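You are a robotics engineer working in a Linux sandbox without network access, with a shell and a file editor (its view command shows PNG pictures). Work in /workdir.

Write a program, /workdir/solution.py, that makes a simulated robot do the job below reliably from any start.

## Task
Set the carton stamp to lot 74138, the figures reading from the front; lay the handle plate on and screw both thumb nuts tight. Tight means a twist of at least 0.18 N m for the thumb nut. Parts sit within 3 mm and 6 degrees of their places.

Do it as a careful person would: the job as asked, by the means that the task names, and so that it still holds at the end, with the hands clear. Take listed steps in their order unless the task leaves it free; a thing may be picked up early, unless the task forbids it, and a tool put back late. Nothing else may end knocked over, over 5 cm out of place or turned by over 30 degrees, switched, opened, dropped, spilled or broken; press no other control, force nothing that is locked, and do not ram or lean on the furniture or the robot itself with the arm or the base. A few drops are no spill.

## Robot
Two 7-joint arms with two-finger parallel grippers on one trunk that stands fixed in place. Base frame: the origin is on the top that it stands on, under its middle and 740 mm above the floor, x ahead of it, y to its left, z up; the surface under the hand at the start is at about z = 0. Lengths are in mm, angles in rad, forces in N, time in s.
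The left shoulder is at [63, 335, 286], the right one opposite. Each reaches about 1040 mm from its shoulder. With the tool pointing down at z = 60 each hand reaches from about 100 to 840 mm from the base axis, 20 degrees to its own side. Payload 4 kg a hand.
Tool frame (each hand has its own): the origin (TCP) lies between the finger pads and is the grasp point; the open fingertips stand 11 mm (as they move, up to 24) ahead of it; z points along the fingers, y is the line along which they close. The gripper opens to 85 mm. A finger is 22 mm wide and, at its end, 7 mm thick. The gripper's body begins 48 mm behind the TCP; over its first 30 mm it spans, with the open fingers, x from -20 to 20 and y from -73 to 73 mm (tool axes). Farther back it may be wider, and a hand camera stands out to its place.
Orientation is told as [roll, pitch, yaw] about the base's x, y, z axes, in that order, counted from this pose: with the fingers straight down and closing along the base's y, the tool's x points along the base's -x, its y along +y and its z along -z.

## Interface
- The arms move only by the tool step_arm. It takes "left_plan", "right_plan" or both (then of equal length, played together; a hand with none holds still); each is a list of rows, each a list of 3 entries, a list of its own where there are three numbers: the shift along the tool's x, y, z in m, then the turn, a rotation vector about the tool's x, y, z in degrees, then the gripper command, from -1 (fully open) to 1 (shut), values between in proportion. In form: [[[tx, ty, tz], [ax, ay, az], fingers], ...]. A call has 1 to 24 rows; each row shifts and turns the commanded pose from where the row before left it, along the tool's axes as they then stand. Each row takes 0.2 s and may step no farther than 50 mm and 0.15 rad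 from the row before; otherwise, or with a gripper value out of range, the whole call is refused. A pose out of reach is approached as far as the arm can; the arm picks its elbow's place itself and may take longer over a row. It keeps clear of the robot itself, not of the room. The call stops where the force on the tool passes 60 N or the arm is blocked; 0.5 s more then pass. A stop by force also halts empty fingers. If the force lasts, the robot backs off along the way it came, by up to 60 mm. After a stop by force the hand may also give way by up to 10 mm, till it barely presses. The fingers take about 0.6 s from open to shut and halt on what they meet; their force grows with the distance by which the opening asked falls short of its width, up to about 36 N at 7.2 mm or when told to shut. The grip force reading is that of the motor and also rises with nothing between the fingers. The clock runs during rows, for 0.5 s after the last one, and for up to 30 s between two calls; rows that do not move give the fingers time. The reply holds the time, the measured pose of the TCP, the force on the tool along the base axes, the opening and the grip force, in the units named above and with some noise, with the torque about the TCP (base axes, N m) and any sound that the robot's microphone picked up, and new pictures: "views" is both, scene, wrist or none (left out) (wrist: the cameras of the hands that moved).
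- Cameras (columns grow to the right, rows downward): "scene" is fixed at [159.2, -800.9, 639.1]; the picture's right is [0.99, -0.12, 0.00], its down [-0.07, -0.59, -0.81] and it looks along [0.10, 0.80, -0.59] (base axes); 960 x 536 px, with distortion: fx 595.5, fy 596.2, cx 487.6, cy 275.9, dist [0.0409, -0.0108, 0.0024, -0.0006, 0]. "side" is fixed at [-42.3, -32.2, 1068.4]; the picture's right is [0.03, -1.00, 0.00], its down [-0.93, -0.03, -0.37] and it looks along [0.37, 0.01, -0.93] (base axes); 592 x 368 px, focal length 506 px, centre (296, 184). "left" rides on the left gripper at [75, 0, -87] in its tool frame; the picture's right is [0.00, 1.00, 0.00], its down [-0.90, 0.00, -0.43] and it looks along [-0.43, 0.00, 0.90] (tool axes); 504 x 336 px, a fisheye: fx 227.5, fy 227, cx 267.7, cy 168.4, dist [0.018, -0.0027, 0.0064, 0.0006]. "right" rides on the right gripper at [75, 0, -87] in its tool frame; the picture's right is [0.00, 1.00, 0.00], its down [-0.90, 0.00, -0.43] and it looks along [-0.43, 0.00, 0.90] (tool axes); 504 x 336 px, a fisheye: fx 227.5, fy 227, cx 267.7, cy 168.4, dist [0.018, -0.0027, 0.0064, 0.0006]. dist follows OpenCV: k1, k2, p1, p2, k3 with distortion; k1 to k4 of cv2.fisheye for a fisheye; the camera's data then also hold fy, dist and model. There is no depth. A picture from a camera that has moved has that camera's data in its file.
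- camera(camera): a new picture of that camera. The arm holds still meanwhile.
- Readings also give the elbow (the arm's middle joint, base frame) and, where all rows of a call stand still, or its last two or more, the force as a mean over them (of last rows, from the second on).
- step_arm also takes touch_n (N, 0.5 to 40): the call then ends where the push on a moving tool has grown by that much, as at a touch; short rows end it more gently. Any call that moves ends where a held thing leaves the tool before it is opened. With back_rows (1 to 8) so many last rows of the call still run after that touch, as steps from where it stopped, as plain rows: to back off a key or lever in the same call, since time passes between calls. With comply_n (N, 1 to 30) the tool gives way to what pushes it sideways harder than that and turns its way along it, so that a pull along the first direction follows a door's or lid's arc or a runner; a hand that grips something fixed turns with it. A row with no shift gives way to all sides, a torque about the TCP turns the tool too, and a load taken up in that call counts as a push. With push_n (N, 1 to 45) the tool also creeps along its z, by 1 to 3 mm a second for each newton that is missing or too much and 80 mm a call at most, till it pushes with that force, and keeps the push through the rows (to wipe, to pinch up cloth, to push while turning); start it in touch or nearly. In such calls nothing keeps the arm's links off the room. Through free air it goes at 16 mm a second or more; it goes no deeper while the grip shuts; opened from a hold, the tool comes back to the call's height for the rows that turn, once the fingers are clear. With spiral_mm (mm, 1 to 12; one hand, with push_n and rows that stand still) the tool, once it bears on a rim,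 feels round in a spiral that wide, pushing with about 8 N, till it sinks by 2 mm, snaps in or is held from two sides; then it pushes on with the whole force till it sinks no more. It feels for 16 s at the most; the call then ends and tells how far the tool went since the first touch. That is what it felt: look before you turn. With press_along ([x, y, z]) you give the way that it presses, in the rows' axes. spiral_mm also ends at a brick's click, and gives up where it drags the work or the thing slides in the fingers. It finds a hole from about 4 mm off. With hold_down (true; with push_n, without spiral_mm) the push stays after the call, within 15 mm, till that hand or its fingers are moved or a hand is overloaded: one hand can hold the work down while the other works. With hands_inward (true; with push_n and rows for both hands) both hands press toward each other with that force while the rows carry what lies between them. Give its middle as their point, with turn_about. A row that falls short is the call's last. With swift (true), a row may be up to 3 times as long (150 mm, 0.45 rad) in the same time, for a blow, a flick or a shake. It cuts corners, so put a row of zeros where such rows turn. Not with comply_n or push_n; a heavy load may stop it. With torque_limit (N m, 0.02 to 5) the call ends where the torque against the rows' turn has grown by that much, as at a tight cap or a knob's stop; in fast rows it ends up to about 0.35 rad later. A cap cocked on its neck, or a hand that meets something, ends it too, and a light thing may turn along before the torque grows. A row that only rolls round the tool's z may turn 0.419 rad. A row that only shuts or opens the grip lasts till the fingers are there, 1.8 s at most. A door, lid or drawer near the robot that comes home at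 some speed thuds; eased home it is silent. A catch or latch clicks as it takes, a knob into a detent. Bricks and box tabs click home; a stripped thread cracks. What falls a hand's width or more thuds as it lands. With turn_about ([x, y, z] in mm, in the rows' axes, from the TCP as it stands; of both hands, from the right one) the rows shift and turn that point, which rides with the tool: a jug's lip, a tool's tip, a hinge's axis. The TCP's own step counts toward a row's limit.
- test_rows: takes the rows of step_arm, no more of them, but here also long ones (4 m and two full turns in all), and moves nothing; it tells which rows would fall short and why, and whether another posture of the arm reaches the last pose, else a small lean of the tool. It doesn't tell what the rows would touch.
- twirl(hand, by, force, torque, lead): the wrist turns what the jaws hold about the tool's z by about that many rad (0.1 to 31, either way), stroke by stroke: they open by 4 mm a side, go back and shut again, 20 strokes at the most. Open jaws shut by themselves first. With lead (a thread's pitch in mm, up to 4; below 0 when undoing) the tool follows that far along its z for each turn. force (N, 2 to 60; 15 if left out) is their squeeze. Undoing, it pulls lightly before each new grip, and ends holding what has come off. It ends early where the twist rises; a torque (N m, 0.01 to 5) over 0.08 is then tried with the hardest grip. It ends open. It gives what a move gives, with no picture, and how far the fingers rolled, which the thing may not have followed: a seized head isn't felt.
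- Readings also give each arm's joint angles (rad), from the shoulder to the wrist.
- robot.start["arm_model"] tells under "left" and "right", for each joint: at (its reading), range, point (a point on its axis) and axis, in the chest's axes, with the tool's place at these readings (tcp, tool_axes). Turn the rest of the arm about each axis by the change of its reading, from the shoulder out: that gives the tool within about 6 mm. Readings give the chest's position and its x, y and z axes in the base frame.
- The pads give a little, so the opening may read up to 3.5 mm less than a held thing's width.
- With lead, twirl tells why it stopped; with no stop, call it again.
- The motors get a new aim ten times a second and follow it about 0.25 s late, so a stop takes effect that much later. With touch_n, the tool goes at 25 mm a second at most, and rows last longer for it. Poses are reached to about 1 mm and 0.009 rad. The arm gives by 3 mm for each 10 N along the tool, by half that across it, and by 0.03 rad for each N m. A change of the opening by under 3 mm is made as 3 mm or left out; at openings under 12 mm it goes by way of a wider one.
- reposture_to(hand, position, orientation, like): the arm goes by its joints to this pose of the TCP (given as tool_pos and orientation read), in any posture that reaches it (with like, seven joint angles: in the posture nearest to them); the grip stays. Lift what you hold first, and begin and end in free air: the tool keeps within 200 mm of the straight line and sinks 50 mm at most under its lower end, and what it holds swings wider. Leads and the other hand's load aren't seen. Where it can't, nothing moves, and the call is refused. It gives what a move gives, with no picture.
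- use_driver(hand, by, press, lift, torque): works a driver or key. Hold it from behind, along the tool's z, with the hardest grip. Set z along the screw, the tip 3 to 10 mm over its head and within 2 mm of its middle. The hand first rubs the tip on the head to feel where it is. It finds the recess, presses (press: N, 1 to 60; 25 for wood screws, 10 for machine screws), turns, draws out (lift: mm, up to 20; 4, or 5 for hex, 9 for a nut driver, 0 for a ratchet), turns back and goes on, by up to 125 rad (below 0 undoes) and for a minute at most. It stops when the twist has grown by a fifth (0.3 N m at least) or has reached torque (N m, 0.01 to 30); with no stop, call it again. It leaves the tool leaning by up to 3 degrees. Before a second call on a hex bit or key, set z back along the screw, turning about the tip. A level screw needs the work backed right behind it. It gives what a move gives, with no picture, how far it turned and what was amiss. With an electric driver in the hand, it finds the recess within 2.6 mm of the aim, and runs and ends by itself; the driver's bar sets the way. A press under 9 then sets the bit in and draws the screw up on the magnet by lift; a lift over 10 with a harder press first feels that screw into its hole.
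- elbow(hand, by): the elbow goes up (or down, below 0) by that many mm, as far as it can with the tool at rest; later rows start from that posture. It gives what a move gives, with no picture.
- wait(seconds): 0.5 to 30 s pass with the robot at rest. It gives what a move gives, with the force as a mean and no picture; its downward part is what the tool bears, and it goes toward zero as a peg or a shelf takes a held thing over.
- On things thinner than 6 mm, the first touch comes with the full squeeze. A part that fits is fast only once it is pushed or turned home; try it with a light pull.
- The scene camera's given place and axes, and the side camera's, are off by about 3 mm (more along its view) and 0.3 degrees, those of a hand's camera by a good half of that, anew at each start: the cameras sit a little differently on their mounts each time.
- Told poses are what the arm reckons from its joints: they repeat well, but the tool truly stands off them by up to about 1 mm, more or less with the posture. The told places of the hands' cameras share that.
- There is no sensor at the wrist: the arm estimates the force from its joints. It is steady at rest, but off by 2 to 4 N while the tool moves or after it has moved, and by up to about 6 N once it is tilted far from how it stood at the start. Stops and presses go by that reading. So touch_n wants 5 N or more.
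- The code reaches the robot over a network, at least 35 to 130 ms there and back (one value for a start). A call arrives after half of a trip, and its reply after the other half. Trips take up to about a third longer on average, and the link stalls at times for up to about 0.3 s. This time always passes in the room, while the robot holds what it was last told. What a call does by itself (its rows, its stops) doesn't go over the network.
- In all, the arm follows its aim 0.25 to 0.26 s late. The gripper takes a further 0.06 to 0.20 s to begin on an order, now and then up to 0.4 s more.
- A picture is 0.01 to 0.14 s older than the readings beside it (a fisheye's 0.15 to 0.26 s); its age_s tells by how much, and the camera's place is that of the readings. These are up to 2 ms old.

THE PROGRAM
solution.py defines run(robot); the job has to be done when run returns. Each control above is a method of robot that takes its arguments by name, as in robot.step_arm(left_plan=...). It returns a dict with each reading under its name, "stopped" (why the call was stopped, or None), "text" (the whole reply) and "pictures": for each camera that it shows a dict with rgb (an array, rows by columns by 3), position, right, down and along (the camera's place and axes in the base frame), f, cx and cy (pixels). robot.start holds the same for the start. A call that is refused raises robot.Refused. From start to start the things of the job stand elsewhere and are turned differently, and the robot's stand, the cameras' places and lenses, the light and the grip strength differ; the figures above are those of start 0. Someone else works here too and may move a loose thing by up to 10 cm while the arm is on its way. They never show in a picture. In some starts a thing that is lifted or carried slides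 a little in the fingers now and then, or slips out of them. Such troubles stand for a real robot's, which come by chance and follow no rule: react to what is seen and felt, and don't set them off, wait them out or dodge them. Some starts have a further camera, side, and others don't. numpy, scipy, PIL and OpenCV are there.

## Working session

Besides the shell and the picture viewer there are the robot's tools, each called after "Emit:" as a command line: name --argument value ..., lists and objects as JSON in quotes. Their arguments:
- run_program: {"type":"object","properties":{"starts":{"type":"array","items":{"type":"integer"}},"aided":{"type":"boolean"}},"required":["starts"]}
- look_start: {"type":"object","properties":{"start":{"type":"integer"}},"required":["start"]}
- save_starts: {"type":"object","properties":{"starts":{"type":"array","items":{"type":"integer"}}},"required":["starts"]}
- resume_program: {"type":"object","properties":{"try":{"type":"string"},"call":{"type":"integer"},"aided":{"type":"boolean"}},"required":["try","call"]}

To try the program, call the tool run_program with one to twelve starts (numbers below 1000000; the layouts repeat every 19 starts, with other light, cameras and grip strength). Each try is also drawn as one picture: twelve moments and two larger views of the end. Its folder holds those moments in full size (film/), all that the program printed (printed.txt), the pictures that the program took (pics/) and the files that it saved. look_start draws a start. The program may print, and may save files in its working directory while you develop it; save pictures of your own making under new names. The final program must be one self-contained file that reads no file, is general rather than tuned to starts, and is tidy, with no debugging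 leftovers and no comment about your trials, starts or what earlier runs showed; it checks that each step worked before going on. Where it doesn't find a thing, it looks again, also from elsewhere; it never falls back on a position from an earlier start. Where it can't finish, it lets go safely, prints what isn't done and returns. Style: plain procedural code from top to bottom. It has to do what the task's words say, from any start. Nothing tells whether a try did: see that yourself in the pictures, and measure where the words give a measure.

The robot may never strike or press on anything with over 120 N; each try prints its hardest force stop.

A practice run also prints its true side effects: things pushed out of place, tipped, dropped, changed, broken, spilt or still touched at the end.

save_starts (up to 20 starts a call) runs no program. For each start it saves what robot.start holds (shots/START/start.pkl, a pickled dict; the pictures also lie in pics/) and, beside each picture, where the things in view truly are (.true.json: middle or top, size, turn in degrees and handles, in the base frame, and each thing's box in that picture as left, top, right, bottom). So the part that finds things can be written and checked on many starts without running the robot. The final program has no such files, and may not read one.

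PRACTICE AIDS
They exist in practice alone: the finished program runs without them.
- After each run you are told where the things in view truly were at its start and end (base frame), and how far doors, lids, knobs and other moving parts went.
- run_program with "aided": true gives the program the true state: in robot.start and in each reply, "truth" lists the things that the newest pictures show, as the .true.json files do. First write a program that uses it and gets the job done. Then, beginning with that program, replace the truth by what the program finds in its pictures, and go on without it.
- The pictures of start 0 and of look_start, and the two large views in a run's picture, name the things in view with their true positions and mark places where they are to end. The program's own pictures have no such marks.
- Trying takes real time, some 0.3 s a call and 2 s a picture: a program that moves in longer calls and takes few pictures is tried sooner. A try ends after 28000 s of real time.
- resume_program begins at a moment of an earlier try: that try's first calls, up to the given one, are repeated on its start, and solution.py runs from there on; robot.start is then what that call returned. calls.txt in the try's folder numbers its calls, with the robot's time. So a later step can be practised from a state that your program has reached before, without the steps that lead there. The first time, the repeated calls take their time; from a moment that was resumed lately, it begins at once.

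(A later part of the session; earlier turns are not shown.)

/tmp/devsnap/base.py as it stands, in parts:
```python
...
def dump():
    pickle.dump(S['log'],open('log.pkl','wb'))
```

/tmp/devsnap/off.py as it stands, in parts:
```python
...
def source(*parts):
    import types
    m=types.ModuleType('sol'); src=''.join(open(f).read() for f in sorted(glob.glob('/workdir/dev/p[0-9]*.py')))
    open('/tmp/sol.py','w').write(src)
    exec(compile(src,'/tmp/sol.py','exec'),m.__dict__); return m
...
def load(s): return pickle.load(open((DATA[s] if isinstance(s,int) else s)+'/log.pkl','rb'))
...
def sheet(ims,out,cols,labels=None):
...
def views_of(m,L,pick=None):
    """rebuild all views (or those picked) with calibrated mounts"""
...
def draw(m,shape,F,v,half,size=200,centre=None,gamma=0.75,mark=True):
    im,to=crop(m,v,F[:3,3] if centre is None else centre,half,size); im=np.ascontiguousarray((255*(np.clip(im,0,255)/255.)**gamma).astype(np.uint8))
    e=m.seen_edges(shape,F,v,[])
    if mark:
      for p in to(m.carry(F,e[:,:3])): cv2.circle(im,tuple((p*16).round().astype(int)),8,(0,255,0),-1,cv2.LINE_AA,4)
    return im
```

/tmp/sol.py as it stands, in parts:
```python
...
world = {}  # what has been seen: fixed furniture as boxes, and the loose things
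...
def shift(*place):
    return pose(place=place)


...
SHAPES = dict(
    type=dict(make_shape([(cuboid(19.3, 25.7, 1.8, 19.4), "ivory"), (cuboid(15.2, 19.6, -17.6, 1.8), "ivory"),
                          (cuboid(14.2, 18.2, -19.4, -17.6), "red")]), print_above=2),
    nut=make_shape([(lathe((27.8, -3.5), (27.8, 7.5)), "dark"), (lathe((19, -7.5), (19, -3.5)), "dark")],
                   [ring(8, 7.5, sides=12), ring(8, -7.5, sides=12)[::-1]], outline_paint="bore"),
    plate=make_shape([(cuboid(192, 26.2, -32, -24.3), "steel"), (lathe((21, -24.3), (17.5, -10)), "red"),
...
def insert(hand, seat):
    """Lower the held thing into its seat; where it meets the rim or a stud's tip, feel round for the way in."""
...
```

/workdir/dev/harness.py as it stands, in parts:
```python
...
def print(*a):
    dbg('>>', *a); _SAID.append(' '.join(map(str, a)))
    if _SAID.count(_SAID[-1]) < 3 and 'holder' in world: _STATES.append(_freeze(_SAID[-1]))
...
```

```bash
cd /workdir; cat dev/harness.py; cat dev/off.py; cat dev/thaw.py; cat /tmp/t21.py
```

```text
# ======== development harness (not part of the final program)
import pickle as _pk, time as _tm, traceback as _tb
np.set_printoptions(precision=2, suppress=True, linewidth=170)
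_LOG = []
import builtins as _bi
_F = open('debug.txt', 'w')
def dbg(*a): _bi.print(*a, file=_F, flush=True)
def print(*a):
    dbg('>>', *a); _SAID.append(' '.join(map(str, a)))
    if _SAID.count(_SAID[-1]) < 3 and 'holder' in world: _STATES.append(_freeze(_SAID[-1]))
_STATES = []
def _freeze(why):
    import copy
    def slim(v): return v and {k: v[k] for k in ("hand","tool","gap","camera")}
    w = {k: v for k, v in world.items() if k not in ('views', 'things')}
    w['things'] = [dict(t, views=[slim(v) for v in t['views']]) for t in world['things']]; w['views'] = []
    st = {h: dict(state[h], thing=state[h]['thing'] and dict(state[h]['thing'], views=[])) for h in HANDS}
    return copy.deepcopy(dict(why=why, call=_W.n, world=w, hands=st, readings={k: v for k, v in state['readings'].items() if k not in ('pictures', 'truth')}))
_keep_at = keep_at
def keep_at(step, tries):
    def logged():
        _STATES.append(_freeze('step')); return step()
    return _keep_at(logged, tries)
_SAID = []
_run, _snap = run, snap
def snap(hand):
    v = _snap(hand)
    _LOG.append(dict(view={k: v[k] for k in ('hand','tool','gap','rgb','focal','centre','dist','camera')}, joints={h: joints_of(h) for h in HANDS}, truth=_W.truth, call=_W.n, time=state["readings"]["time"], tag=_tb.extract_stack()[-2].name))
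    return v
class _W:
    n = 0; truth = None
    def __init__(s, r): s.r = r; s.start = r.start; s.Refused = r.Refused
    def __getattr__(s, name):
        f = getattr(s.r, name)
        def g(**k):
            _W.n += 1
            try: out = f(**k)
            except s.r.Refused as e:
                dbg(f'   [{_W.n}] {name} REFUSED', e, *([k, joints_of(k['hand'])] if 'hand' in k else [])); raise
            if 'truth' in out: _W.truth = out['truth']
            if name == 'test_rows':
                if 'short' in out['text']: dbg(f'   [{_W.n}] test', out['text'][:200])
            elif name != 'camera':
                h = k.get('hand') or ('left' if 'left_plan' in k else 'right' if 'right_plan' in k else 'right')
                extra = {a: b for a, b in k.items() if a not in ('left_plan', 'right_plan', 'hand', 'position', 'orientation', 'like')}
                known = ('left_', 'right_', 'chest', 'time', 'left joints', 'right joints', 'head')
                more = [l for l in out['text'].split('\n') if not l.startswith(known)]
                dbg(f'   [{_W.n}] t={out["time"]} {name} {h[0]} {extra or ""} p={out[h + "_tool_pos"]} o={out[h + "_orientation"]} gap={out[h + "_finger_gap"]} g={out[h + "_grasp_force"]} F={out[h + "_contact_force"]}', *[m[:260] for m in more], *([np.array(out[h + '_joint angles'])] if name in ('twirl', 'reposture_to') else []))
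            return out
        return g
def run(robot):
    t0 = _tm.time()
    try: _run(_W(robot))
    finally:
        _bi.print('real', round(_tm.time() - t0), 'cpu', round(_tm.process_time()), 'MB', __import__('resource').getrusage(0).ru_maxrss // 1024, '|', ' | '.join(_SAID[-2:])[-300:])
        _pk.dump(dict(states=_STATES, log=_LOG, start={k: v for k, v in robot.start.items() if k != 'pictures'}, pictures={h: p for h, p in robot.start.get('pictures', {}).items() if h in HANDS}), open('log.pkl', 'wb'))
import pickle,glob,sys,numpy as np,cv2,os
np.set_printoptions(precision=2,suppress=True,linewidth=170)
def source(*parts):
    import types
    m=types.ModuleType('sol'); src=''.join(open(f).read() for f in sorted(glob.glob('/workdir/dev/p[0-9]*.py')))
    open('/tmp/sol.py','w').write(src)
    exec(compile(src,'/tmp/sol.py','exec'),m.__dict__); return m
DATA={int(d.split('start')[1]):d for d in sorted(glob.glob('/workdir/runs/00[67]_start*'))}
def load(s): return pickle.load(open((DATA[s] if isinstance(s,int) else s)+'/log.pkl','rb'))
def truths(L):
    T={}
    for e in L['log']:
        for t in e['truth'] or []:
            if 'yaw' in t: T.setdefault((t['name'],tuple(t['centre'])),t)
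    return list(T.values())
def sheet(ims,out,cols,labels=None):
    H=max(i.shape[0] for i in ims);W=max(i.shape[1] for i in ims);o=[]
    for k,i in enumerate(ims):
        if i.ndim==2:i=np.dstack([i]*3)
        i=cv2.copyMakeBorder(np.ascontiguousarray(np.clip(i,0,255).astype(np.uint8)),0,H-i.shape[0]+2,0,W-i.shape[1]+2,0)
        if labels: cv2.putText(i,str(labels[k]),(3,13),0,0.45,(0,255,255),1)
        o.append(i)
    while len(o)%cols:o.append(o[0]*0)
    cv2.imwrite(out,np.vstack([np.hstack(o[i:i+cols]) for i in range(0,len(o),cols)])[:,:,::-1])
def crop(m,v,c,half,size=200):
    eye=v['camera'][:3,3];w=m.unit(np.array(c,float)-eye);r=m.unit(np.cross(v['camera'][:3,1],w));d=np.cross(w,r)
    g=(np.arange(size)+.5)/size*2*half-half
    P=np.array(c)+g[None,:,None]*r+g[:,None,None]*d
    uv=m.project(v,P).astype(np.float32)
    def to(Q):
        Q=np.asarray(Q)-eye;Q=Q/(Q@w)[...,None]*np.linalg.norm(np.array(c)-eye)
        return np.stack([Q@r,Q@d],-1)/(2*half)*size+size/2-.5
    return cv2.remap(v['rgb'],uv[...,0],uv[...,1],cv2.INTER_CUBIC),to
class Fake:
    def __init__(s,start): s.start=start
def mkview(m,e):
    v=e['view']; J=e.get('joints')
    if J is None:
        P=m.postures(v['hand'],v['tool'][None])[0]
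        J={v['hand']:P[np.abs(P[:2,[2,4]]).sum(1).argmin()],m.OTHER[v['hand']]:np.array(m.REST+[0])}
    for h in J: m.state['readings'][h+'_joint angles']=J[h]
    return m.painted(m.view_of(v['hand'],dict(rgb=v['rgb'],f=v['focal'][0],fy=v['focal'][1],cx=v['centre'][0],cy=v['centre'][1],dist=v['dist']),v['tool'],v['gap']))
def views_of(m,L,pick=None):
    """rebuild all views (or those picked) with calibrated mounts"""
    m.begin(Fake(dict(L['start'])))
    for h in m.HANDS:
        es=[e for e in L['log'] if e['view']['hand']==h and e['view']['gap']>84][:3]
        if es:
            m.state[h]['table']=m.table_colour([e['view'] for e in es])
            m.calibrate(h,[mkview(m,e) for e in es])
    for i,e in enumerate(L['log']):
        if pick is None or pick(i,e): e['v']=mkview(m,e)
    return [e for e in L['log'] if 'v' in e]
def groups(es):
    G={}
    for e in es:
        if 'about' in e: G.setdefault((e['about']['name'],tuple(e['about']['centre'])),[]).append(e)
    return [(g[0]['about'],[e['v'] for e in g]) for g in G.values()]
def draw(m,shape,F,v,half,size=200,centre=None,gamma=0.75,mark=True):
    im,to=crop(m,v,F[:3,3] if centre is None else centre,half,size); im=np.ascontiguousarray((255*(np.clip(im,0,255)/255.)**gamma).astype(np.uint8))
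    e=m.seen_edges(shape,F,v,[])
    if mark:
      for p in to(m.carry(F,e[:,:3])): cv2.circle(im,tuple((p*16).round().astype(int)),8,(0,255,0),-1,cv2.LINE_AA,4)
    return im
import sys; sys.path.insert(0,'/workdir/dev')
from off import *
import copy, itertools
def thaw(m,run,why,nth=0):
    D=load('/workdir/runs/'+run); S=copy.deepcopy([s for s in D['states'] if why in s['why']][nth])
    class R: start=D['start']
    m.begin(R); m.world.update(S['world']); m.state.update(S['hands']); m.state['readings']=S['readings']; m.reachable=lambda *a:True; m.dbg=lambda *a:print('  ',*a)
    return D,S
import sys; sys.path.insert(0,'dev')
from thaw import *
m=source(); D=load('/workdir/runs/018_start105'); S=copy.deepcopy(D['states'][7])
m.dbg=lambda *a:print('  ',*a)
es=views_of(m,D,lambda i,e:i in(64,65)); m.world.update(S['world']); V=[m.painted(e['v']) for e in es]
t=min(m.things_of('type'),key=lambda t:np.linalg.norm(t['frame'][:3,3]-[248,-141,37]))
berth=m.world['holder']@m.SEATS['type'][1]
print(m.locate('type',berth[:3,3]+[0,0,8],V,[t],[berth]))
sh=m.SHAPES['type']; sc=m.screens_round(t)
for F in (m.align(sh,berth,V,(5,4,3,2,1.5),m.BERTHED['type'],sc,berth[:3,:3])[0],t['frame']):
    print(F[:3,3],[m.align(sh,F,[v],(2,1.5),(1,1,1,.02,.02,.02),sc)[1] for v in V],m.paint_score(sh,F[None],V),m.clearance(m.moved_spheres(F[None],m.outline_spheres('type')),sc))
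    print([len(m.seen_edges(sh,F,v,sc)) for v in V])
sheet([draw(m,sh,F,v,45,400) for v in V for F in (berth,t['frame'])],'v1.png',4)
```

```bash
cd /workdir; cat dev/p5_seek.py dev/p6_handle.py
```

```text
# ---------------------------------------------------------------- finding the things

COUNTS = dict(plate=1, nut=2, type=8)
SURVEY_HEIGHT = 330


def forget(thing):
    world["things"] = [other for other in world["things"] if other is not thing]


def is_known(thing):
    return among(thing, world["things"])


def things_of(kind):
    return [thing for thing in world["things"] if thing["kind"] == kind]


def overview(hand, places, yaw):
    """Views from high above those of the places that the hand can get to."""
    views = []
    for x, y in places:
        tool = pose(about(Z, yaw) @ DOWN, (x, y, SURVEY_HEIGHT))
        if hand_clearance(tool[None], FULL_GAP, obstacles(hand))[0] < 15:
            continue
        for _, _, joints in best_paths(hand, tool[None, None], [0], [FULL_GAP]):
            try:
                go(hand, tool[None], joints, FULL_GAP)
                views.append(snap(hand))
            except Trouble as trouble:
                print(trouble)
    return views


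def survey_anew():
    """Views of the whole table, from other places each time."""
    number = state["surveys"] = state["surveys"] + 1
    views, stagger = [], 45 * (number % 3)
    for hand in sorted(HANDS, key=resting):
        side = 1 if hand == "left" else -1
        rest(OTHER[hand])
        places = [(380 - 110 * ((i + number) % 2), side * (stagger + 130 * i - 40)) for i in range(5)]
        views += overview(hand, places, side * np.pi / 2 * (1 if number % 2 else -1))
    return [painted(view) for view in views]


def survey():
    """Look over the table with both hands, learn the cameras' colours and mounts, and map the furniture."""
    start, views = state["robot"].start, []
    reach = max(tool_of("left")[1, 3], state["left"]["arm"]["points"][0, 1]) + 100
    world["tall"] = [box(np.eye(4), (0, reach + 50, 500), (3000, 100, 3000))]  # until the walls have been seen
    firsts = {hand: view_of(hand, start["pictures"][hand], tool_of(hand), gap_of(hand)) for hand in HANDS}
    for hand, places, yaw in (("right", [(330, -110), (250, -240), (380, -370), (300, -500)], np.pi / 2),
                              ("left", [(330, 300), (250, 170), (380, 40)], -np.pi / 2)):
        if tool_of(hand)[2, 3] < SURVEY_HEIGHT - 20:
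            move(hand, [lifted(state[hand]["aim"], SURVEY_HEIGHT)])
        own = overview(hand, places, yaw) + [firsts[hand]]
        state[hand]["table"] = table_colour(own)
        calibrate(hand, own)
        views += own
    for _ in range(4):
        try:
            map_furniture([painted(view) for view in views])
            return views
        except Trouble as trouble:
            print(trouble)
            views += survey_anew()
    raise Trouble("the stamp's cradle, rack, board and leaflet are not all found")


def screens_round(thing):
    """The boxes that may hide a part of a thing."""
    return [part for part in boxes_of([thing]) if box_distance(thing["frame"][:3, 3], *part) < 150]


def bears_out(view, thing, frame, least):
    """Whether a view shows at least that share of a thing's edges, and its paints, in that pose."""
    shape = SHAPES[thing["kind"]]
    quality = align(shape, frame, [view], (2, 1.5), (1, 1, 1, 0.02, 0.02, 0.02), screens_round(thing))[1]
    paint = paint_score(shape, frame[None], [view])[0]
    dbg("    agree", thing["kind"], frame[:3, 3], round(np.degrees(lean(frame)), 1), np.array([quality, paint]))
    return quality + 0.1 * max(paint, 0) > least and paint > dict(type=-0.35, nut=0.1, plate=-0.3)[thing["kind"]]


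def close_views(thing):
    """The newest few near views that show a thing, no two from the same direction."""
    place, chosen = middle(thing), []
    for view in reversed(world["views"]):
        sight = unit(view["camera"][:3, 3] - place)
        is_new = all(sight @ unit(other["camera"][:3, 3] - place) < 0.9 for other in chosen)
        if is_new and shows_well(view, place, thing["kind"], [thing]):
            chosen.append(view)
    return chosen[:3]


def is_upright(thing):
    return lean(thing["frame"]) < np.radians(50)


def agree_on(thing, views, least):
    """Note the pose and the figure of a thing if the views agree on one."""
    frame = locate(thing["kind"], middle(thing), views, [thing], [thing["frame"]])[0]
    if not all([bears_out(view, thing, frame, least) for view in views]):
        return False
    others = [other for other in things_of(thing["kind"]) if other is not thing and other["views"]]
    if any(apart(other["frame"], frame)[0] < 11 for other in others):
        return False
    figure, frame = read_figure(frame, views) if thing["kind"] == "type" else (None, frame)
    thing.update(frame=frame, views=views, figure=figure)
    return True


def pin_down(thing):
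    """Look at a thing from near by until the views agree on its pose and show its figure; False if they never agree."""
    kind, doubted, looks, thing["views"] = thing["kind"], thing.pop("doubted", []), [], []
    while True:
        views = close_views(thing)
        agreed = any(agree_on(thing, views[:count], 0.33 - 0.03 * len(looks)) for count in range(len(views), 1, -1))
        unread = kind == "type" and is_upright(thing) and not thing["figure"]
        if (agreed and not unread) or len(looks) > 3 + bool(thing["views"]):
            return bool(thing["views"])
        try:
            facing = thing["frame"][:3, 2] if agreed else None
            looks.append(look_at(middle(thing), LOOK_DISTANCE[kind], views + (doubted + looks)[-2:], facing, [thing]))
        except Trouble as trouble:
            print(trouble)
            return bool(thing["views"])
        world["views"].append(looks[-1])


def distrust(thing):
    """Have a thing looked at afresh, from other directions than before."""
    thing.update(doubted=thing["views"], views=[])
    world["views"] = []


def seek_near(thing):
    """Find a thing again that has left its place for another near by; it is forgotten if it is not there."""
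    place, world["views"] = middle(thing) * [1, 1, 0], []
    for _ in range(2):
        world["views"].append(look_at(place, 340, world["views"], but=[thing]))
    forget(thing)
    for other in sightings(thing["kind"], world["views"], 2, place):
        dbg("  near", other["frame"][:3, 3], other["score"])
        thing["frame"] = other["frame"]
        world["things"].append(thing)
        if other["score"] > 0.6 and pin_down(thing):
            return True
        forget(thing)
    return False


def examine(thing):
    """Pin a thing down where it was last seen, or else wherever it has got to near by; False if it is gone."""
    try:
        return (not thing.pop("lost", False) and pin_down(thing)) or seek_near(thing)
    except Trouble as trouble:
        print(trouble)
        return False


def take_stock(views):
    """Find in the views the things that are not known, and examine them."""
    missing = {kind: count - len(things_of(kind)) for kind, count in COUNTS.items() if count > len(things_of(kind))}
    candidates = {}
    for kind, count in missing.items():
        candidates[kind] = sightings(kind, views, count + 2)
        world["things"] += candidates[kind][:count]
    for kind, count in missing.items():
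        for thing in candidates[kind]:
            if not is_known(thing):
                if count == 0 or is_taken(middle(thing)):
                    continue
                world["things"].append(thing)
            count -= examine(thing)
            dbg("stock", kind, thing["frame"][:3, 3], round(np.degrees(lean(thing["frame"]))), thing["figure"], round(thing["score"], 2), bool(thing["views"]))


# ---------------------------------------------------------------- taking and putting down

HOVER = 50.0
QUARTER = np.pi / 2


def grasps_of(kind, holds, pitches, offsets):
    """Tool poses in a thing's frame, with the width between the fingers, a cost, and whether each is a straight one.

    A hold is a turn of the closing line, its middle, its width and its cost; an offset tells how far the
    fingertips lie aside of and beyond that middle, and what that costs."""
    rows = [(pose(turn @ about(Y, np.radians(pitch)) @ DOWN, centre) @ shift(aside, 0, deep - fingertip(width)),
             width, cost + extra, pitch == 0 and cost == 0 and (aside, deep) == offsets[0][:2])
            for turn, centre, width, cost in holds for pitch in pitches for aside, deep, extra in offsets]
    frames, widths, costs, straight = map(np.array, zip(*rows))
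    aloft, fits = shift(0, 0, 500), np.zeros(len(rows), bool)
    body = thing_boxes(dict(kind=kind, frame=aloft))
    for width in set(widths):
        fits[widths == width] = hand_clearance(aloft @ frames[widths == width], width + 3, body) > 0
    return dict(frames=frames[fits], widths=widths[fits], costs=costs[fits], straight=straight[fits])


TYPE_HOLDS = ((np.eye(3), (0, 0, 10.6), 25.7, 0), (about(Z, QUARTER), (0, 0, 10.6), 19.3, 0.1),  # by its head
              (np.eye(3), (0, 0, -11), 19.6, 0.8), (about(Z, QUARTER), (0, 0, -11), 15.2, 0.8),  # by its shank
              (about(X, QUARTER), (0, 0, 0), 38.8, 1.2))  # by its two ends
GRASPS = dict(
    type=grasps_of("type", [(turn @ about(Z, half), *hold) for half in (0, np.pi) for turn, *hold in TYPE_HOLDS],
                   range(-180, 180, 15),
                   [(0, 3, 0.2), (0, 8, 0), (4, 6, 0.3), (-4, 6, 0.3), (4, 1, 0.7), (-4, 1, 0.7), (0, -2, 1.0)]),
    nut=grasps_of("nut", [(about(Z, i * np.pi / 12), (0, 0, 2), 27.8, 0) for i in range(24)],
                  range(-180, 180, 15), [(0, 6, 0), (0, 3, 0.4), (0, 0, 1.2)]),
    plate=grasps_of("plate", [(about(Z, i * QUARTER), (0, 0, 17), 32.0, 0.1 * (i % 2 == 0)) for i in range(4)],
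                    range(-105, 106, 15), [(0, 15, 0), (0, 9, 0.3), (5, 9, 0.6), (-5, 9, 0.6)]))
STANCES = dict(  # the ways in which a thing may be set down, and their costs
    type=[(np.eye(3), 0)] + [(about(axis, QUARTER), 4) for axis in (X, Y, -X, -Y)],
    nut=[(np.eye(3), 0), (about(X, QUARTER), 6), (about(X, -QUARTER), 6)],
    plate=[(np.eye(3), 0), (about(X, 1.5), 4), (about(X, -1.5), 4)])
HELD_FAST = dict(  # slacks, in the tool's axes, for a thing that has kept its place in the fingers
    type=(0.7, 0.2, 0.2, 0.004, 0.01, 0.004), nut=(0.7, 0.2, 0.2, 0.01, 0.01, 0.004), plate=(2, 0.2, 2, 0.1, 0.1, 0.1))
HELD_LOOSE = dict(  # and for one that has slid
    type=(1, 0.2, 4, 0.004, 0.15, 0.004), nut=(1, 0.2, 4, 0.1, 0.15, 0.004), plate=(4, 0.2, 4, 0.2, 0.5, 0.2))


def upright_boxes():
    """What stands tall on the table: walls, leaflet, and the robot's stand and columns."""
    return world["tall"] + stand_boxes() + column_boxes("left") + column_boxes("right")


def room_at(spots, thing):
    """How much room a hand would have round a thing at each spot; it needs more beside what is tall."""
    return np.min([box_distance(spots, *part) for part in boxes_of([thing])]
                  + [box_distance(spots, *part) - 60 for part in upright_boxes()], 0)


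def free_stands(thing):
    """Poses in which a thing can be stood on a free part of the table, and their costs."""
    kind, ends = thing["kind"], (thing["frame"][:3, 3], world["holder"][:3, 3])
    spots = np.array(list(itertools.product(range(140, 540, 20), range(-480, 481, 20), [5.0])))
    room = room_at(spots, thing)
    costs = sum(np.linalg.norm(spots - end, axis=1) for end in ends) / 500 - np.minimum(room, 80) / 60
    costs += 1.5 * sum(~in_reach(hand, pose(DOWN, spots + 35 * Z)) for hand in HANDS)
    costs += 0.3 * int(thing["tries"]) * state["random"].random(len(spots))
    chosen = []
    for i in np.argsort(costs):
        if room[i] > 36 and all(np.linalg.norm(spots[i] - spots[j]) > 55 for j in chosen):
            chosen.append(i)
    rows = [(pose(about(Z, yaw) @ turn, spots[i]), costs[i] + extra)
            for i in chosen[:16] for turn, extra in STANCES[kind] for yaw in np.arange(12) * np.pi / 6]
    frames, costs = map(np.array, zip(*rows))
    frames[:, 2, 3] -= lowest(SHAPES[kind], frames)
    off_table = shift(0, 0, 20)  # all is raised alike, so that the table does not count
    boxes = [(off_table @ frame, half) for frame, half in boxes_of([thing]) + upright_boxes()]
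    clear = clearance(moved_spheres(off_table @ frames, outline_spheres(kind)), boxes) > 12
    return frames[clear], costs[clear]


def closed_clearance(tools, widths, spare, boxes):
    """The hand's clearance at tool poses and on the way up, with the fingers so much wider than each width."""
    gaps = np.zeros(len(tools))
    for width in np.unique(widths):
        rising = pose(place=np.outer((0, 12, 28, HOVER), Z))[:, None] @ tools[widths == width]
        gaps[widths == width] = hand_clearance(rising, width + spare, boxes).min(0)
    return gaps


def usable_grasps(hand, thing, straight):
    """The grasps by which a hand can take a thing where it is, with the opening for each."""
    grasps = GRASPS[thing["kind"]]
    tools = thing["frame"] @ grasps["frames"]
    keep = (tools[:, 2, 2] < -0.35) & in_reach(hand, tools) & (grasps["straight"] | (not straight))
    frames, widths, costs, tools = grasps["frames"][keep], grasps["widths"][keep], grasps["costs"][keep], tools[keep]
    boxes = obstacles(hand, [thing])
    spares = np.array([20, 14, 8])
    gaps = np.minimum([closed_clearance(tools, widths, spare, boxes + thing_boxes(thing)) for spare in spares],
                      closed_clearance(tools, widths, 0, boxes))
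    risks = 0.25 * np.maximum(5 - gaps, 0) + 0.04 * (20 - spares[:, None]) + 100 * (gaps < 1)
    costs = costs + risks.min(0) + 0.5 * (np.pi - lean(tools))
    keep = costs < 50
    return frames[keep], widths[keep], (widths + spares[risks.argmin(0)])[keep], costs[keep]


def placing_costs(hand, thing, tools, widths):
    """What it costs to let a thing go at each tool pose; infinite where the hand cannot."""
    boxes = obstacles(hand, [thing])
    gaps = np.minimum(closed_clearance(tools, widths, 0, boxes), closed_clearance(tools, widths, 14, boxes))
    return np.where(gaps > 1.5, 0.2 * np.maximum(8 - gaps, 0), np.inf)


def transfer_path(hand, pick, place, long_way):
    """The way that a hand would take with a thing, in a fixed number of poses."""
    corners = [shift(0, 0, HOVER) @ pick, pick, lifted(pick, 160), lifted(place, 160), shift(0, 0, -20) @ place]
    legs = [glide(a, b, steps, long_way and steps > 9) for a, b, steps in zip(corners, corners[1:], (1, 3, 22, 4))]
    return np.concatenate([corners[:1], legs[0], legs[1], bowed(hand, legs[2]), legs[3]])


def landing(tool, goal):
    """The path by which a held thing comes down on its goal; over the holder it goes on into the seat."""
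    return np.array([shift(0, 0, 25) @ tool, shift(0, 0, -20 * (goal[2, 3] > 45)) @ tool])


def plan_for(hand, thing, goals, goal_costs, straight):
    """The best way for a hand to take a thing to one of the goals: grasp, opening, path, posture and cost; or None."""
    frames, widths, openings, costs = usable_grasps(hand, thing, straight)
    costs = costs + 0.7 * int(thing["tries"]) * (state["random"].random(len(costs)) + state["random"].random())
    picks, places = thing["frame"] @ frames, goals[:, None] @ frames
    loads = moved_spheres(inverse(frames), outline_spheres(thing["kind"]))
    costs = goal_costs[:, None] + costs + 0.5 * (np.pi - lean(places)) + 0.2 * apart(picks, places)[1]
    pairs = np.argwhere((places[..., 2, 2] < -0.35) & in_reach(hand, places))
    pairs = pairs[hand_clearance(places[tuple(pairs.T)], 30, []) > 0] if len(pairs) else pairs
    pairs = pairs[np.argsort(costs[tuple(pairs.T)])][:4000]
    for first in range(0, len(pairs), 400):
        goal, grasp = pairs[first:first + 400].T
        total = costs[goal, grasp] + placing_costs(hand, thing, places[goal, grasp], widths[grasp])
        order = [i for i in np.argsort(total) if np.isfinite(total[i])]
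        order = [i for rank, i in enumerate(order) if (grasp[order[:rank]] == grasp[i]).sum() < 6][:24]
        if not order:
            continue
        goal, grasp, total = (np.tile(column[order], 2) for column in (goal, grasp, total))
        long_way = np.arange(len(total)) >= len(order)
        paths = np.array([transfer_path(hand, *ends) for ends in zip(picks[grasp], places[goal, grasp], long_way)])
        gaps = np.array([hand_clearance(path[4:-4], 30, obstacles(hand, [thing]), load).min()
                         for path, load in zip(paths, loads[grasp])])
        for cost, i, joints in best_paths(hand, paths, total + 0.5 * long_way + 4 * (gaps < 18), openings[grasp]):
            end, hold = goals[goal[i]], grasp[i]
            if can_carry(hand, thing, paths[i, 0], joints, landing(end @ frames[hold], end), widths[hold], loads[hold]):
                return dict(cost=cost, hand=hand, grasp=frames[hold], width=widths[hold], opening=openings[hold],
                            goal=end, path=paths[i], joints=joints)
    return None


def can_carry(hand, thing, *journey):
    """Whether there will be a way for the hand once it has taken the thing up."""
    things = world["things"]
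    forget(thing)
    way = next(ways(hand, *journey), None)
    world["things"] = things
    return way is not None


def plan(thing, goals, goal_costs, straight):
    """The better of the two hands' plans, or None."""
    options = [plan_for(hand, thing, goals, goal_costs, straight) for hand in HANDS]
    return min(filter(None, options), key=lambda option: option["cost"], default=None)


def is_holding(hand, thing):
    return thing["width"] - 5 < gap_of(hand) < thing["width"] + 3


def look_in_hand(hand):
    """See whether the held thing has slid or turned between the fingers; returns the view."""
    thing, view = state[hand]["thing"], painted(snap(hand))
    kind, axes, before = thing["kind"], view["tool"][:3, :3], view["tool"] @ thing["held"]
    if not is_holding(hand, thing):
        raise Trouble(f"the {kind} has left the fingers")
    thing["frame"] = before
    pivot, screens = view["tool"] @ shift(0, 0, 18), screens_round(thing)
    turns = (0, -0.2, 0.2) + (-0.5, 0.5, -0.9, 0.9) * (kind == "plate")
    fits = [(*align(SHAPES[kind], before, [view], (4, 3, 2, 1.5, 1.5), HELD_FAST[kind], screens, axes), 0.12)]
    for turn, slide in itertools.product(turns, (0, 3, 7)):
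        guess = shift(0, 0, -slide) @ pivot @ pose(about(Y, turn)) @ inverse(pivot) @ before
        fits.append((*align(SHAPES[kind], guess, [view], (5, 4, 3, 2, 1.5, 1.5), HELD_LOOSE[kind], screens, axes), 0))
    frame, quality, _ = max(fits, key=lambda fit: fit[1] + fit[2] - 0.1 * apart(fit[0], before)[1])
    dbg("  in hand", kind, (frame[:3, 3] - before[:3, 3]) @ axes, np.degrees(rotvec(axes.T @ frame[:3, :3] @ before[:3, :3].T @ axes)), round(quality, 2), round(fits[0][1], 2), frame[:3, 3])
    if quality > 0.2:
        thing.update(frame=frame, held=inverse(view["tool"]) @ frame)
    state[hand]["load"] = moved_spheres(thing["held"], outline_spheres(kind))
    return view


def reach_round(thing, choice):
    """Bring the open fingers round a thing by a planned grasp, after seeing that it is still where it was."""
    hand, kind, views, planned = choice["hand"], thing["kind"], thing["views"], thing["frame"]
    rest(OTHER[hand])
    go(hand, choice["path"], choice["joints"], choice["opening"])
    view = painted(snap(hand))
    world["views"], thing["views"] = [view], []
    frame = refit(kind, [planned], [view, view] + views, [thing])[0]
    if kind == "nut" or frame[:3, 0] @ planned[:3, 0] < 0:  # the shapes look the same when turned about their z
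        spin = heading(frame[:3, :3].T @ planned[:3, 0])
        frame = frame @ pose(about(Z, spin if kind == "nut" else np.pi))
    if not bears_out(view, thing, frame, 0.24) or apart(frame, planned)[0] > 7 or apart(frame, planned)[1] > 0.25:
        raise Trouble(f"the {kind} is no longer where it was")
    tool = frame @ choice["grasp"]
    move(hand, [shift(0, 0, HOVER - 12) @ tool])
    thing.update(frame=frame, held=inverse(choice["grasp"]), width=choice["width"])
    state[hand]["thing"], world["views"] = thing, []
    if follow(hand, [steered(hand, tool)], 20, touch_n=10):
        raise Trouble(f"the fingers met something on their way down to the {kind}")
    return tool


def take(thing, choice):
    """Take a thing up by a planned grasp."""
    hand, tool = choice["hand"], reach_round(thing, choice)
    off = (thing["frame"][:3, 3] - spot(tool_of(hand), thing["held"][:3, 3])) @ tool[:3, :3]
    thing["held"] = shift(off[0], 0, off[2]) @ thing["held"]
    fingers(hand, 0)
    if not is_holding(hand, thing):
        raise Trouble(f"the fingers did not close on the {thing['kind']}")
    forget(thing)
    move(hand, [shift(0, 0, 12) @ state[hand]["aim"], shift(0, 0, HOVER) @ state[hand]["aim"]], 20)
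    look_in_hand(hand)


def carry_to(hand, goals, costs):
    """Bring the held thing to a little above the cheapest goal that the arm can get it to; returns its index."""
    thing = state[hand]["thing"]
    tools = goals @ inverse(thing["held"])
    costs = costs + 0.5 * (np.pi - lean(tools)) + 0.2 * apart(tools, state[hand]["aim"])[1]
    order = [i for i in np.argsort(costs) if tools[i, 2, 2] < -0.3 and in_reach(hand, tools[i])]
    if order:
        costs[order] += placing_costs(hand, thing, shift(0, 0, 3) @ tools[order], np.full(len(order), thing["width"]))
    for i in sorted(order, key=lambda i: costs[i])[:15]:
        way = way_to(hand, landing(tools[i], goals[i])) if np.isfinite(costs[i]) else None
        if way is not None:
            move(hand, way)
            return i
    raise Trouble(f"the {hand} hand cannot bring the {thing['kind']} where it is wanted")


def release(hand):
    """Open the fingers, note where that leaves the thing, and draw the hand up."""
    thing, state[hand]["thing"], state[hand]["load"], world["views"] = state[hand]["thing"], None, NO_LOAD, []
    thing["views"] = []
    if not is_known(thing):
        thing.update(frame=tool_of(hand) @ thing["held"], lost=not is_holding(hand, thing))
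        world["things"].append(thing)
    fingers(hand, max(thing["width"] + 14, gap_of(hand)))
    move(hand, [shift(0, 0, 8) @ state[hand]["aim"], shift(0, 0, HOVER) @ state[hand]["aim"]], 25)


def stand_down(hand, planned=None):
    """Stand the held thing on a free part of the table and let it go."""
    thing = state[hand]["thing"]
    goals, costs = free_stands(thing)
    if planned is not None:
        goals, costs = np.concatenate([goals, [planned]]), np.r_[costs, costs.min() - 3]
    goal = goals[carry_to(hand, goals, costs)]
    look_in_hand(hand)
    tool = goal @ inverse(thing["held"])
    move(hand, [shift(0, 0, 20) @ tool])
    if not follow(hand, [shift(0, 0, 6) @ tool], 5, touch_n=6):
        follow(hand, [shift(0, 0, -0.5) @ tool], 1.5, touch_n=6)
    release(hand)


def slide_clear(thing):
    """Draw a thing toward more room with the shut fingertips pressed on its top; False if that cannot be done."""
    points = carry(thing["frame"], SHAPES[thing["kind"]]["patches"][:, :3])
    top = points[points[:, 2] > points[:, 2].max() - 1.5].mean(0)
    slides = np.vstack([ring(span, 0, sides=16) for span in (50, 90)])
    swept = pose(place=np.linspace(0.15, 1, 6)[:, None, None] * slides + 2 * Z) @ thing["frame"]
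    gaps = clearance(moved_spheres(swept, outline_spheres(thing["kind"])), boxes_of([thing]) + upright_boxes())
    slides = slides[gaps.min(0) > 0]
    gains = room_at(thing["frame"][:3, 3] + slides, thing).clip(max=60) + 8 * state["random"].random(len(slides))
    touching = np.sign(-DOWNWARD[:, 2].round(1)) * [11, 7, fingertip(0)]  # the lowest corner of the fingertips
    tools = pose(DOWNWARD, top) @ pose(place=-touching)
    for slide, hand in itertools.product(slides[np.argsort(-gains)[:5]], HANDS):
        stroke = pose(place=[HOVER * Z, 20 * Z, 0 * Z, slide / 3, 2 * slide / 3, slide, slide + HOVER * Z])
        paths = stroke @ tools[:, None]
        paths = paths[(hand_clearance(paths, 0, obstacles(hand, [thing])) > 2).all(1) & in_reach(hand, paths).all(1)]
        for _, index, joints in best_paths(hand, paths, 3 * (np.pi - lean(paths[:, 0])), np.zeros(len(paths))):
            dbg("slide", hand, thing["frame"][:3, 3], slide, paths[index, 2])
            rest(OTHER[hand])
            go(hand, paths[index], joints, 0)
            thing["views"], world["views"] = [], []
            move(hand, [shift(0, 0, 10) @ paths[index, 2]])
            if follow(hand, [shift(0, 0, -6) @ paths[index, 2]], 3, touch_n=6):
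                here = state[hand]["aim"]
                follow(hand, [here, here, shift(*slide) @ here], 4, push_n=10, press_along=(-here[2, :3]).tolist())
                thing.update(frame=shift(*slide) @ thing["frame"], tries=min(thing["tries"], 1))
            move(hand, [shift(0, 0, HOVER) @ state[hand]["aim"]], 20)
            return True
    return False


def let_go(hand):
    """Free a hand after a failed step: what it still carries is stood on the table, or else lowered where it is."""
    thing = state[hand]["thing"]
    if thing is None:
        return
    state["readings"] = state["robot"].wait(seconds=1)
    if not is_known(thing) and is_holding(hand, thing):
        try:
            follow(hand, [lifted(state[hand]["aim"], 130)])
            look_in_hand(hand)
            return stand_down(hand)
        except Trouble as trouble:
            print(trouble)
        if state[hand]["thing"] and is_holding(hand, thing):
            follow(hand, [shift(0, 0, 25 - tool_of(hand)[2, 3]) @ state[hand]["aim"]], 5, touch_n=6)
    if state[hand]["thing"]:
        release(hand)
```

```bash
cd /workdir; grep -h "^  holder" runs/021_start101/debug.txt; cat > /tmp/t30.py <<'E'
import sys; sys.path.insert(0,'dev')
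from thaw import *
m=source(); D=load('/workdir/runs/021_start101')
m.dbg=lambda *a:print('  ',*a)
es=views_of(m,D,lambda i,e:e['call'] in(685,686,688,689))
print([(e['call'],e['tag']) for e in es])
S=copy.deepcopy([s for s in D['states'] if s['call']<=672][-1]); print(S['call'],S['world']['holder'][:3,3])
m.world.update(S['world'])
for t in es[0]['truth']: print(t['name'],t.get('centre'),t.get('yaw'))
V=[e['v'] for e in es]
H=m.world['holder']
H2=m.shift(0,-3.8,0)@H
sheet([draw(m,m.SHAPES['holder'],F,v,110,700) for v in V for F in (H,H2)],'v1.png',2)
E
python /tmp/t30.py
```

```text
  holder [348.42 -69.6   28.  ] -90.09 0.8
  holder [348.44 -69.36  28.01] -90.07 0.74
  holder [348.43 -69.44  28.  ] -89.92 0.87
  holder [348.71 -69.61  28.  ] -89.91 0.88
  holder [348.   -69.35  28.01] -89.94 0.87
  holder [347.94 -69.18  28.  ] -89.93 0.82
  holder [347.78 -70.62  28.  ] -89.85 0.82
  holder [348.09 -70.67  28.  ] -89.88 0.81
  holder [347.95 -71.83  28.  ] -89.92 0.87
  holder [347.85 -73.78  28.  ] -89.91 0.89
  holder [347.45 -73.82  28.  ] -90.1 0.64
  holder [347.49 -74.14  28.  ] -90.13 0.6
  holder [348.51 -71.76  28.01] -90.13 0.62
  holder [348.77 -71.19  28.01] -90.11 0.66
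  holder [348.54 -70.58  28.01] -90.09 0.82
  holder [348.55 -69.56  28.01] -90.07 0.82
  holder [348.16 -69.4   28.  ] -89.96 0.72
  holder [348.3  -69.63  28.  ] -89.99 0.74
  holder [349.12 -69.78  28.  ] -90.13 0.6
  holder [349.09 -69.88  28.  ] -90.11 0.54
  holder [349.09 -69.33  28.  ] -90.07 0.06
  holder [349.09 -69.39  28.  ] -90.07 0.06
  holder [348.34 -70.08  28.  ] -90.65 0.59
  holder [348.   -70.11  28.  ] -90.6 0.58
[(686, 'look_in_hand'), (689, 'look_in_hand')]
671 [348.09 -70.67  28.  ]
figure seven type [347.0, -30.0, 78.0] -90.0
figure four type [348.0, -49.0, 27.0] -90.0
figure one type [348.0, -70.0, 27.0] -91.0
figure three type [348.0, -91.0, 27.0] -90.0
figure eight type [348.0, -112.0, 27.0] -90.0
handle plate [255.0, -480.0, 15.0] -179.0
thumb nut [333.0, -362.0, 16.0] -145.0
thumb nut [294.0, -237.0, 16.0] -171.0
type holder [348.0, -70.0, 41.0] -90.0
setting cradle [348.0, -70.0, 12.0] -90.0
figure two type [368.0, 110.0, 31.0] -90.0
stamp leaflet [589.0, -54.0, 133.0] -85.0
type rack [333.0, 185.0, 11.0] -90.0
figure five type [298.0, 210.0, 31.0] -90.0
figure zero type [368.0, 260.0, 31.0] -90.0
stamp parts board [338.0, -321.0, 9.0] -91.0
```

View /workdir/v1.png

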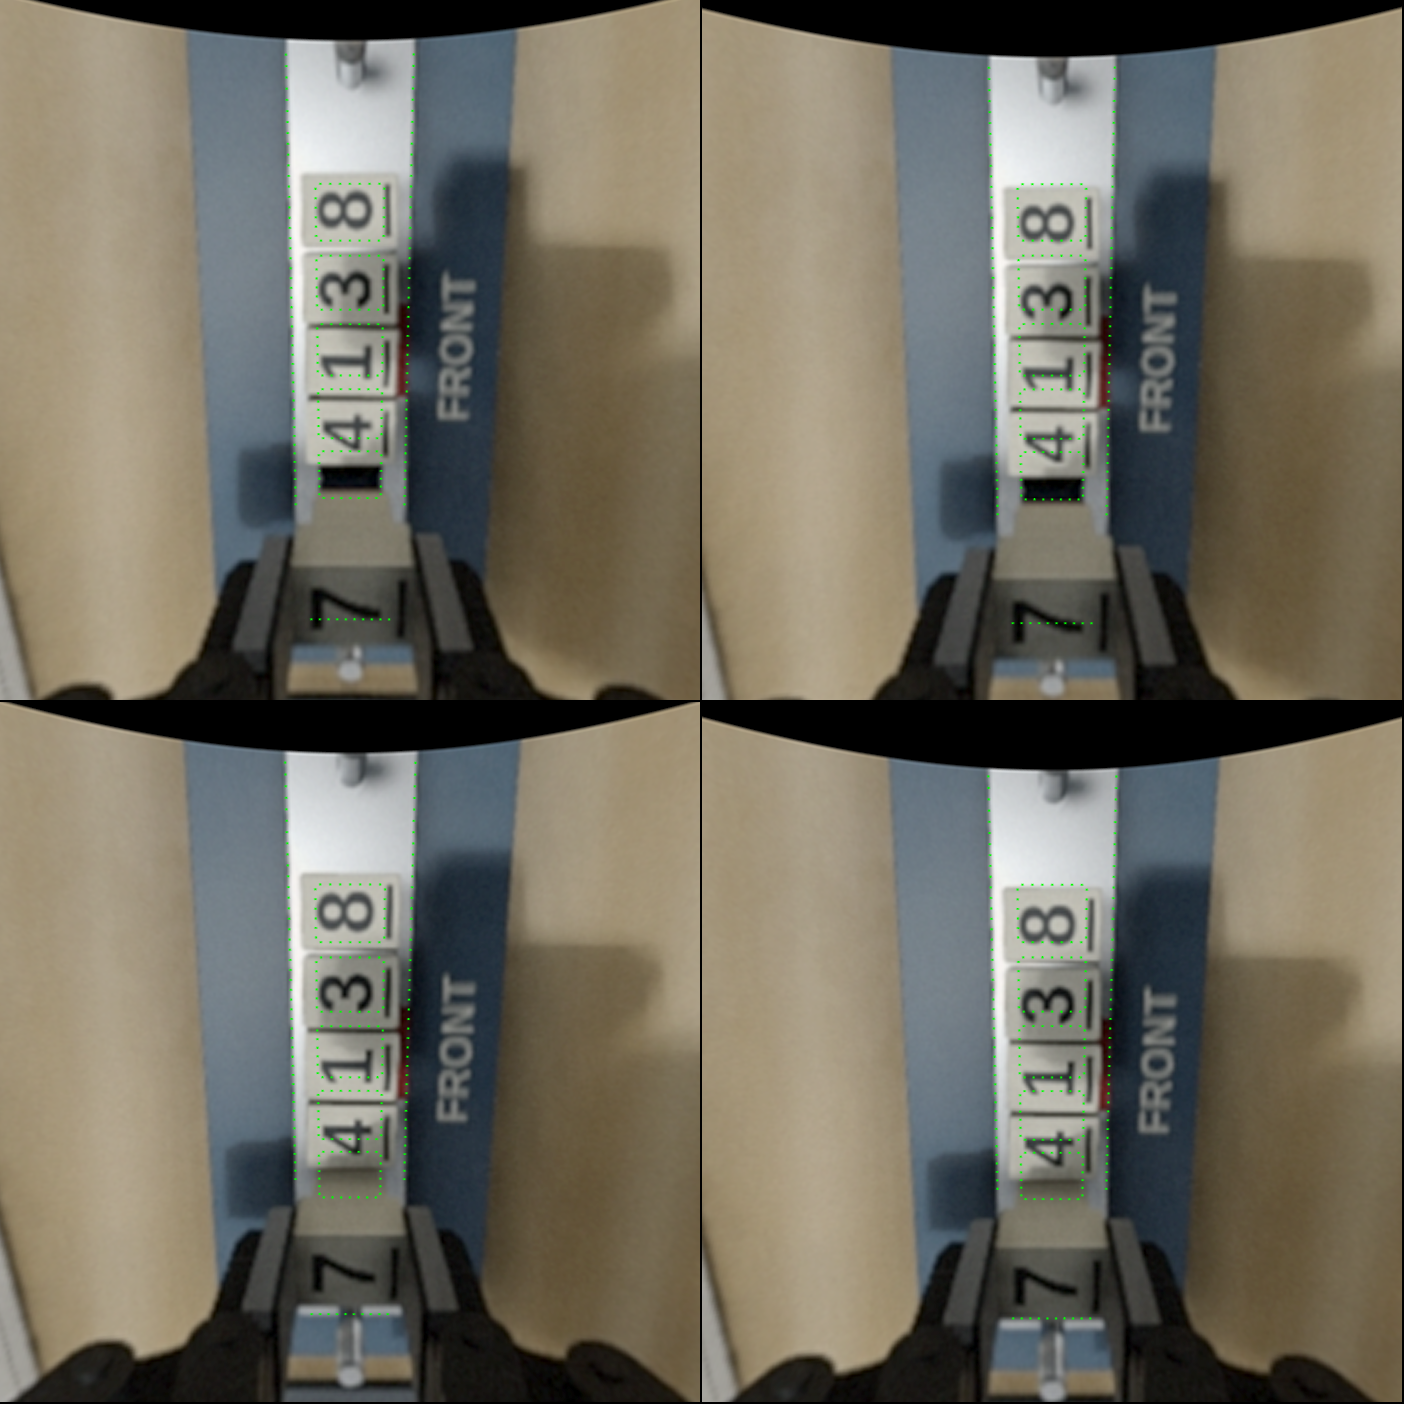

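```bash
cd /workdir; grep -n "def blocked" -A14 dev/p*.py; grep -n "def box(" -A6 dev/p*.py; sed -n 25,60p dev/p4_things.py; cat > /tmp/collect_h.py <<'E'
import sys,re; sys.path.insert(0,'/workdir/dev')
from thaw import *
m=source(); run=sys.argv[1]; D=load('/workdir/runs/'+run)
L=open('/workdir/runs/'+run+'/debug.txt').read().split('\n'); want={}
for i,l in enumerate(L):
    if l.startswith('  holder') and L[i-1].startswith('  in hand'):
        n=int(re.match(r'\s*\[(\d+)\]',L[i-2])[1])+1
        kind=L[i-1].split()[2]; pos=np.array(re.findall(r'\[([^\]]*)\]',L[i-1])[-1].split(),float)
        want[n]=(kind,pos)
es=views_of(m,D,lambda i,e:e['call'] in want)
out=[]
for e in es:
    S=[s for s in D['states'] if s['call']<e['call']][-1]
    H=[t for e2 in D['log'] if e2['call']<=e['call'] for t in e2['truth'] or [] if t['name']=='type holder'][-1]
    v=e['v']
    out.append(dict(run=run,call=e['call'],view=v,kind=want[e['call']][0],pos=want[e['call']][1],world=S['world'],H=H,first=D['states'][0]['world']['holder']))
pickle.dump(out,open('/tmp/hv_'+run+'.pkl','wb')); print(run,len(out))
E
nproc; for r in 018_start101 018_start102 018_start103 018_start104 018_start105 018_start106 021_start101 021_start102 021_start103 021_start104 021_start105 021_start106 017_start0 017_start1 017_start12 017_start15 017_start18 017_start2; do echo $r; done | xargs -P 4 -n1 python /tmp/collect_h.py; du -sh /tmp/hv_* | head -3
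```

```text
dev/p2_camera.py:123:def blocked(eye, points, boxes):
dev/p2_camera.py-124-    """Whether a box stands between the eye (or each of many eyes) and each point."""
dev/p2_camera.py-125-    hidden = np.zeros(np.broadcast_shapes(eye.shape, points.shape)[:-1], bool)
dev/p2_camera.py-126-    for frame, half in boxes:
dev/p2_camera.py-127-        start, way = (eye - frame[:3, 3]) @ frame[:3, :3], (points - eye) @ frame[:3, :3] + 1e-9
dev/p2_camera.py-128-        one, two = (-half - start) / way, (half - start) / way
dev/p2_camera.py-129-        enter, leave = np.minimum(one, two).max(-1), np.maximum(one, two).min(-1)
dev/p2_camera.py-130-        hidden |= (enter < leave) & (enter < 0.998) & (leave > 0)
dev/p2_camera.py-131-    return hidden
dev/p2_camera.py-132-
dev/p2_camera.py-133-
dev/p2_camera.py-134-def look_at(target, distance, earlier=(), facing=None, but=()):
dev/p2_camera.py-135-    """A view of a point from about that distance, from a direction unlike those of earlier views."""
dev/p2_camera.py-136-    sights = unit(np.array([(0, 0.05, 1), (0, -0.3, 1), (0.45, -0.15, 1), (-0.45, -0.15, 1), (0, 0.3, 1)]))
dev/p2_camera.py-137-    offsets = carry(NOMINAL_MOUNT, np.vstack([sights * distance, sights * (distance + 45)]))
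dev/p1_motion.py:225:def box(frame, centre, size):
dev/p1_motion.py-226-    return frame @ shift(*centre), np.array(size, float) / 2
dev/p1_motion.py-227-
dev/p1_motion.py-228-
dev/p1_motion.py-229-def box_distance(points, frame, half):
dev/p1_motion.py-230-    beyond = np.abs((points - frame[:3, 3]) @ frame[:3, :3]) - half
dev/p1_motion.py-231-    return np.linalg.norm(np.maximum(beyond, 0), axis=-1) + np.minimum(beyond.max(-1), 0)
    "0": [[(0, 7.6), (-2.6, 6.5), (-3.6, 3), (-3.6, -0.5), (-2.6, -4), (0, -5),
           (2.6, -4), (3.6, -0.5), (3.6, 3), (2.6, 6.5), (0, 7.6)]],
    "1": [[(-3.3, 5), (0.5, 7.6), (0.5, -4.7)], [(-3.8, -4.7), (4.2, -4.7)]],
    "2": [[(-3.6, 5), (-2.3, 7), (0, 7.6), (2.6, 6.8), (3.5, 4.5), (2, 2), (-2, -1.5), (-3.7, -4.7), (4, -4.7)]],
    "3": [[(-3.5, 5.2), (-2, 7.2), (0, 7.6), (2.6, 7), (3.5, 4.7), (2.3, 2.3), (-0.5, 1.5)],
          [(-0.5, 1.5), (2.7, 0.6), (3.9, -2), (2.7, -4.4), (0, -5), (-2.4, -4.4), (-3.7, -2.5)]],
    "4": [[(2.4, -5.2), (2.4, 7.8), (-4.3, -1.9), (4.6, -1.9)]],
    "5": [[(3.5, 7.5), (-2.9, 7.5), (-3.3, 1.6), (0.5, 3.2), (3, 2), (3.9, -1),
           (2.8, -4.2), (0, -5), (-2.3, -4.4), (-3.6, -2.6)]],
    "7": [[(-4, 7.5), (4, 7.5), (0.5, 1.5), (-1, -5.2)]],
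    "8": [[(0, 1.6), (-2.7, 2.6), (-3.5, 5), (-2.4, 7.1), (0, 7.7), (2.4, 7.1), (3.5, 5), (2.7, 2.6), (0, 1.6)],
          [(0, 1.6), (-3, 0.5), (-3.9, -2), (-2.7, -4.4), (0, -5.1), (2.7, -4.4), (3.9, -2), (3, 0.5), (0, 1.6)]]}
LEVEL, RESTING = (20, 20, 1, 1e-3, 1e-3, 0.3), (20, 20, 0.15, 1e-3, 1e-3, 0.5)  # slacks for fitting
BERTHED = dict(type=(3, 3, 0.15, 1e-3, 1e-3, 0.03), nut=(3, 3, 3, 1e-3, 1e-3, 1e-3), plate=(3, 3, 1, 0.01, 0.02, 0.02))
POCKETS = pose(place=list(itertools.product((-75, -25, 25, 75), (-35, 35), [30.6])))  # in the rack's frame
MIDDLE = dict(plate=14, nut=0, type=0)
LOOK_DISTANCE = dict(plate=230, nut=170, type=170)
CELL = 3.0
FLOOR = np.dstack(np.meshgrid(np.arange(0, 850, CELL), np.arange(-800, 800, CELL), indexing="ij"))


def floor_map(views, z):
    """The paints on a level plane and where they are known; the nearer views count more."""
    points, total, weight = np.dstack([FLOOR, np.full(FLOOR.shape[:2], z)]), 0, 0
    for view in views:
        pixels = project(view, points)
        nearness = (400 / np.linalg.norm(points - view["camera"][:3, 3], axis=2))[..., None] ** 4
        total = total + nearness * sample(view["paints"], pixels)
        weight = weight + nearness * sample(view["known"], pixels)[..., None]
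    return dict(zip(PAINTS, np.moveaxis(total / (weight + 0.03), 2, 0).astype(np.float32)), known=weight[..., 0] > 0.02)


def matches(paint, size, band, count, hollow=False):
    """The places and turns at which a map best shows an oblong (or its rim alone) against its surroundings."""
    reach = int((np.hypot(*size) / 2 + band) / CELL) + 1
    offsets = np.dstack(np.meshgrid(*[np.arange(-reach, reach + 1) * CELL] * 2, [0], indexing="ij"))
2
018_start103 16
018_start101 16
018_start102 18
018_start104 16
018_start106 16
018_start105 16
021_start102 16
021_start101 24
021_start103 16
021_start104 16
021_start105 16
021_start106 16
017_start0 16
017_start1 19
017_start12 16
017_start15 16
017_start18 16
017_start2 16
194M	/tmp/hv_017_start0.pkl
231M	/tmp/hv_017_start1.pkl
194M	/tmp/hv_017_start12.pkl
```

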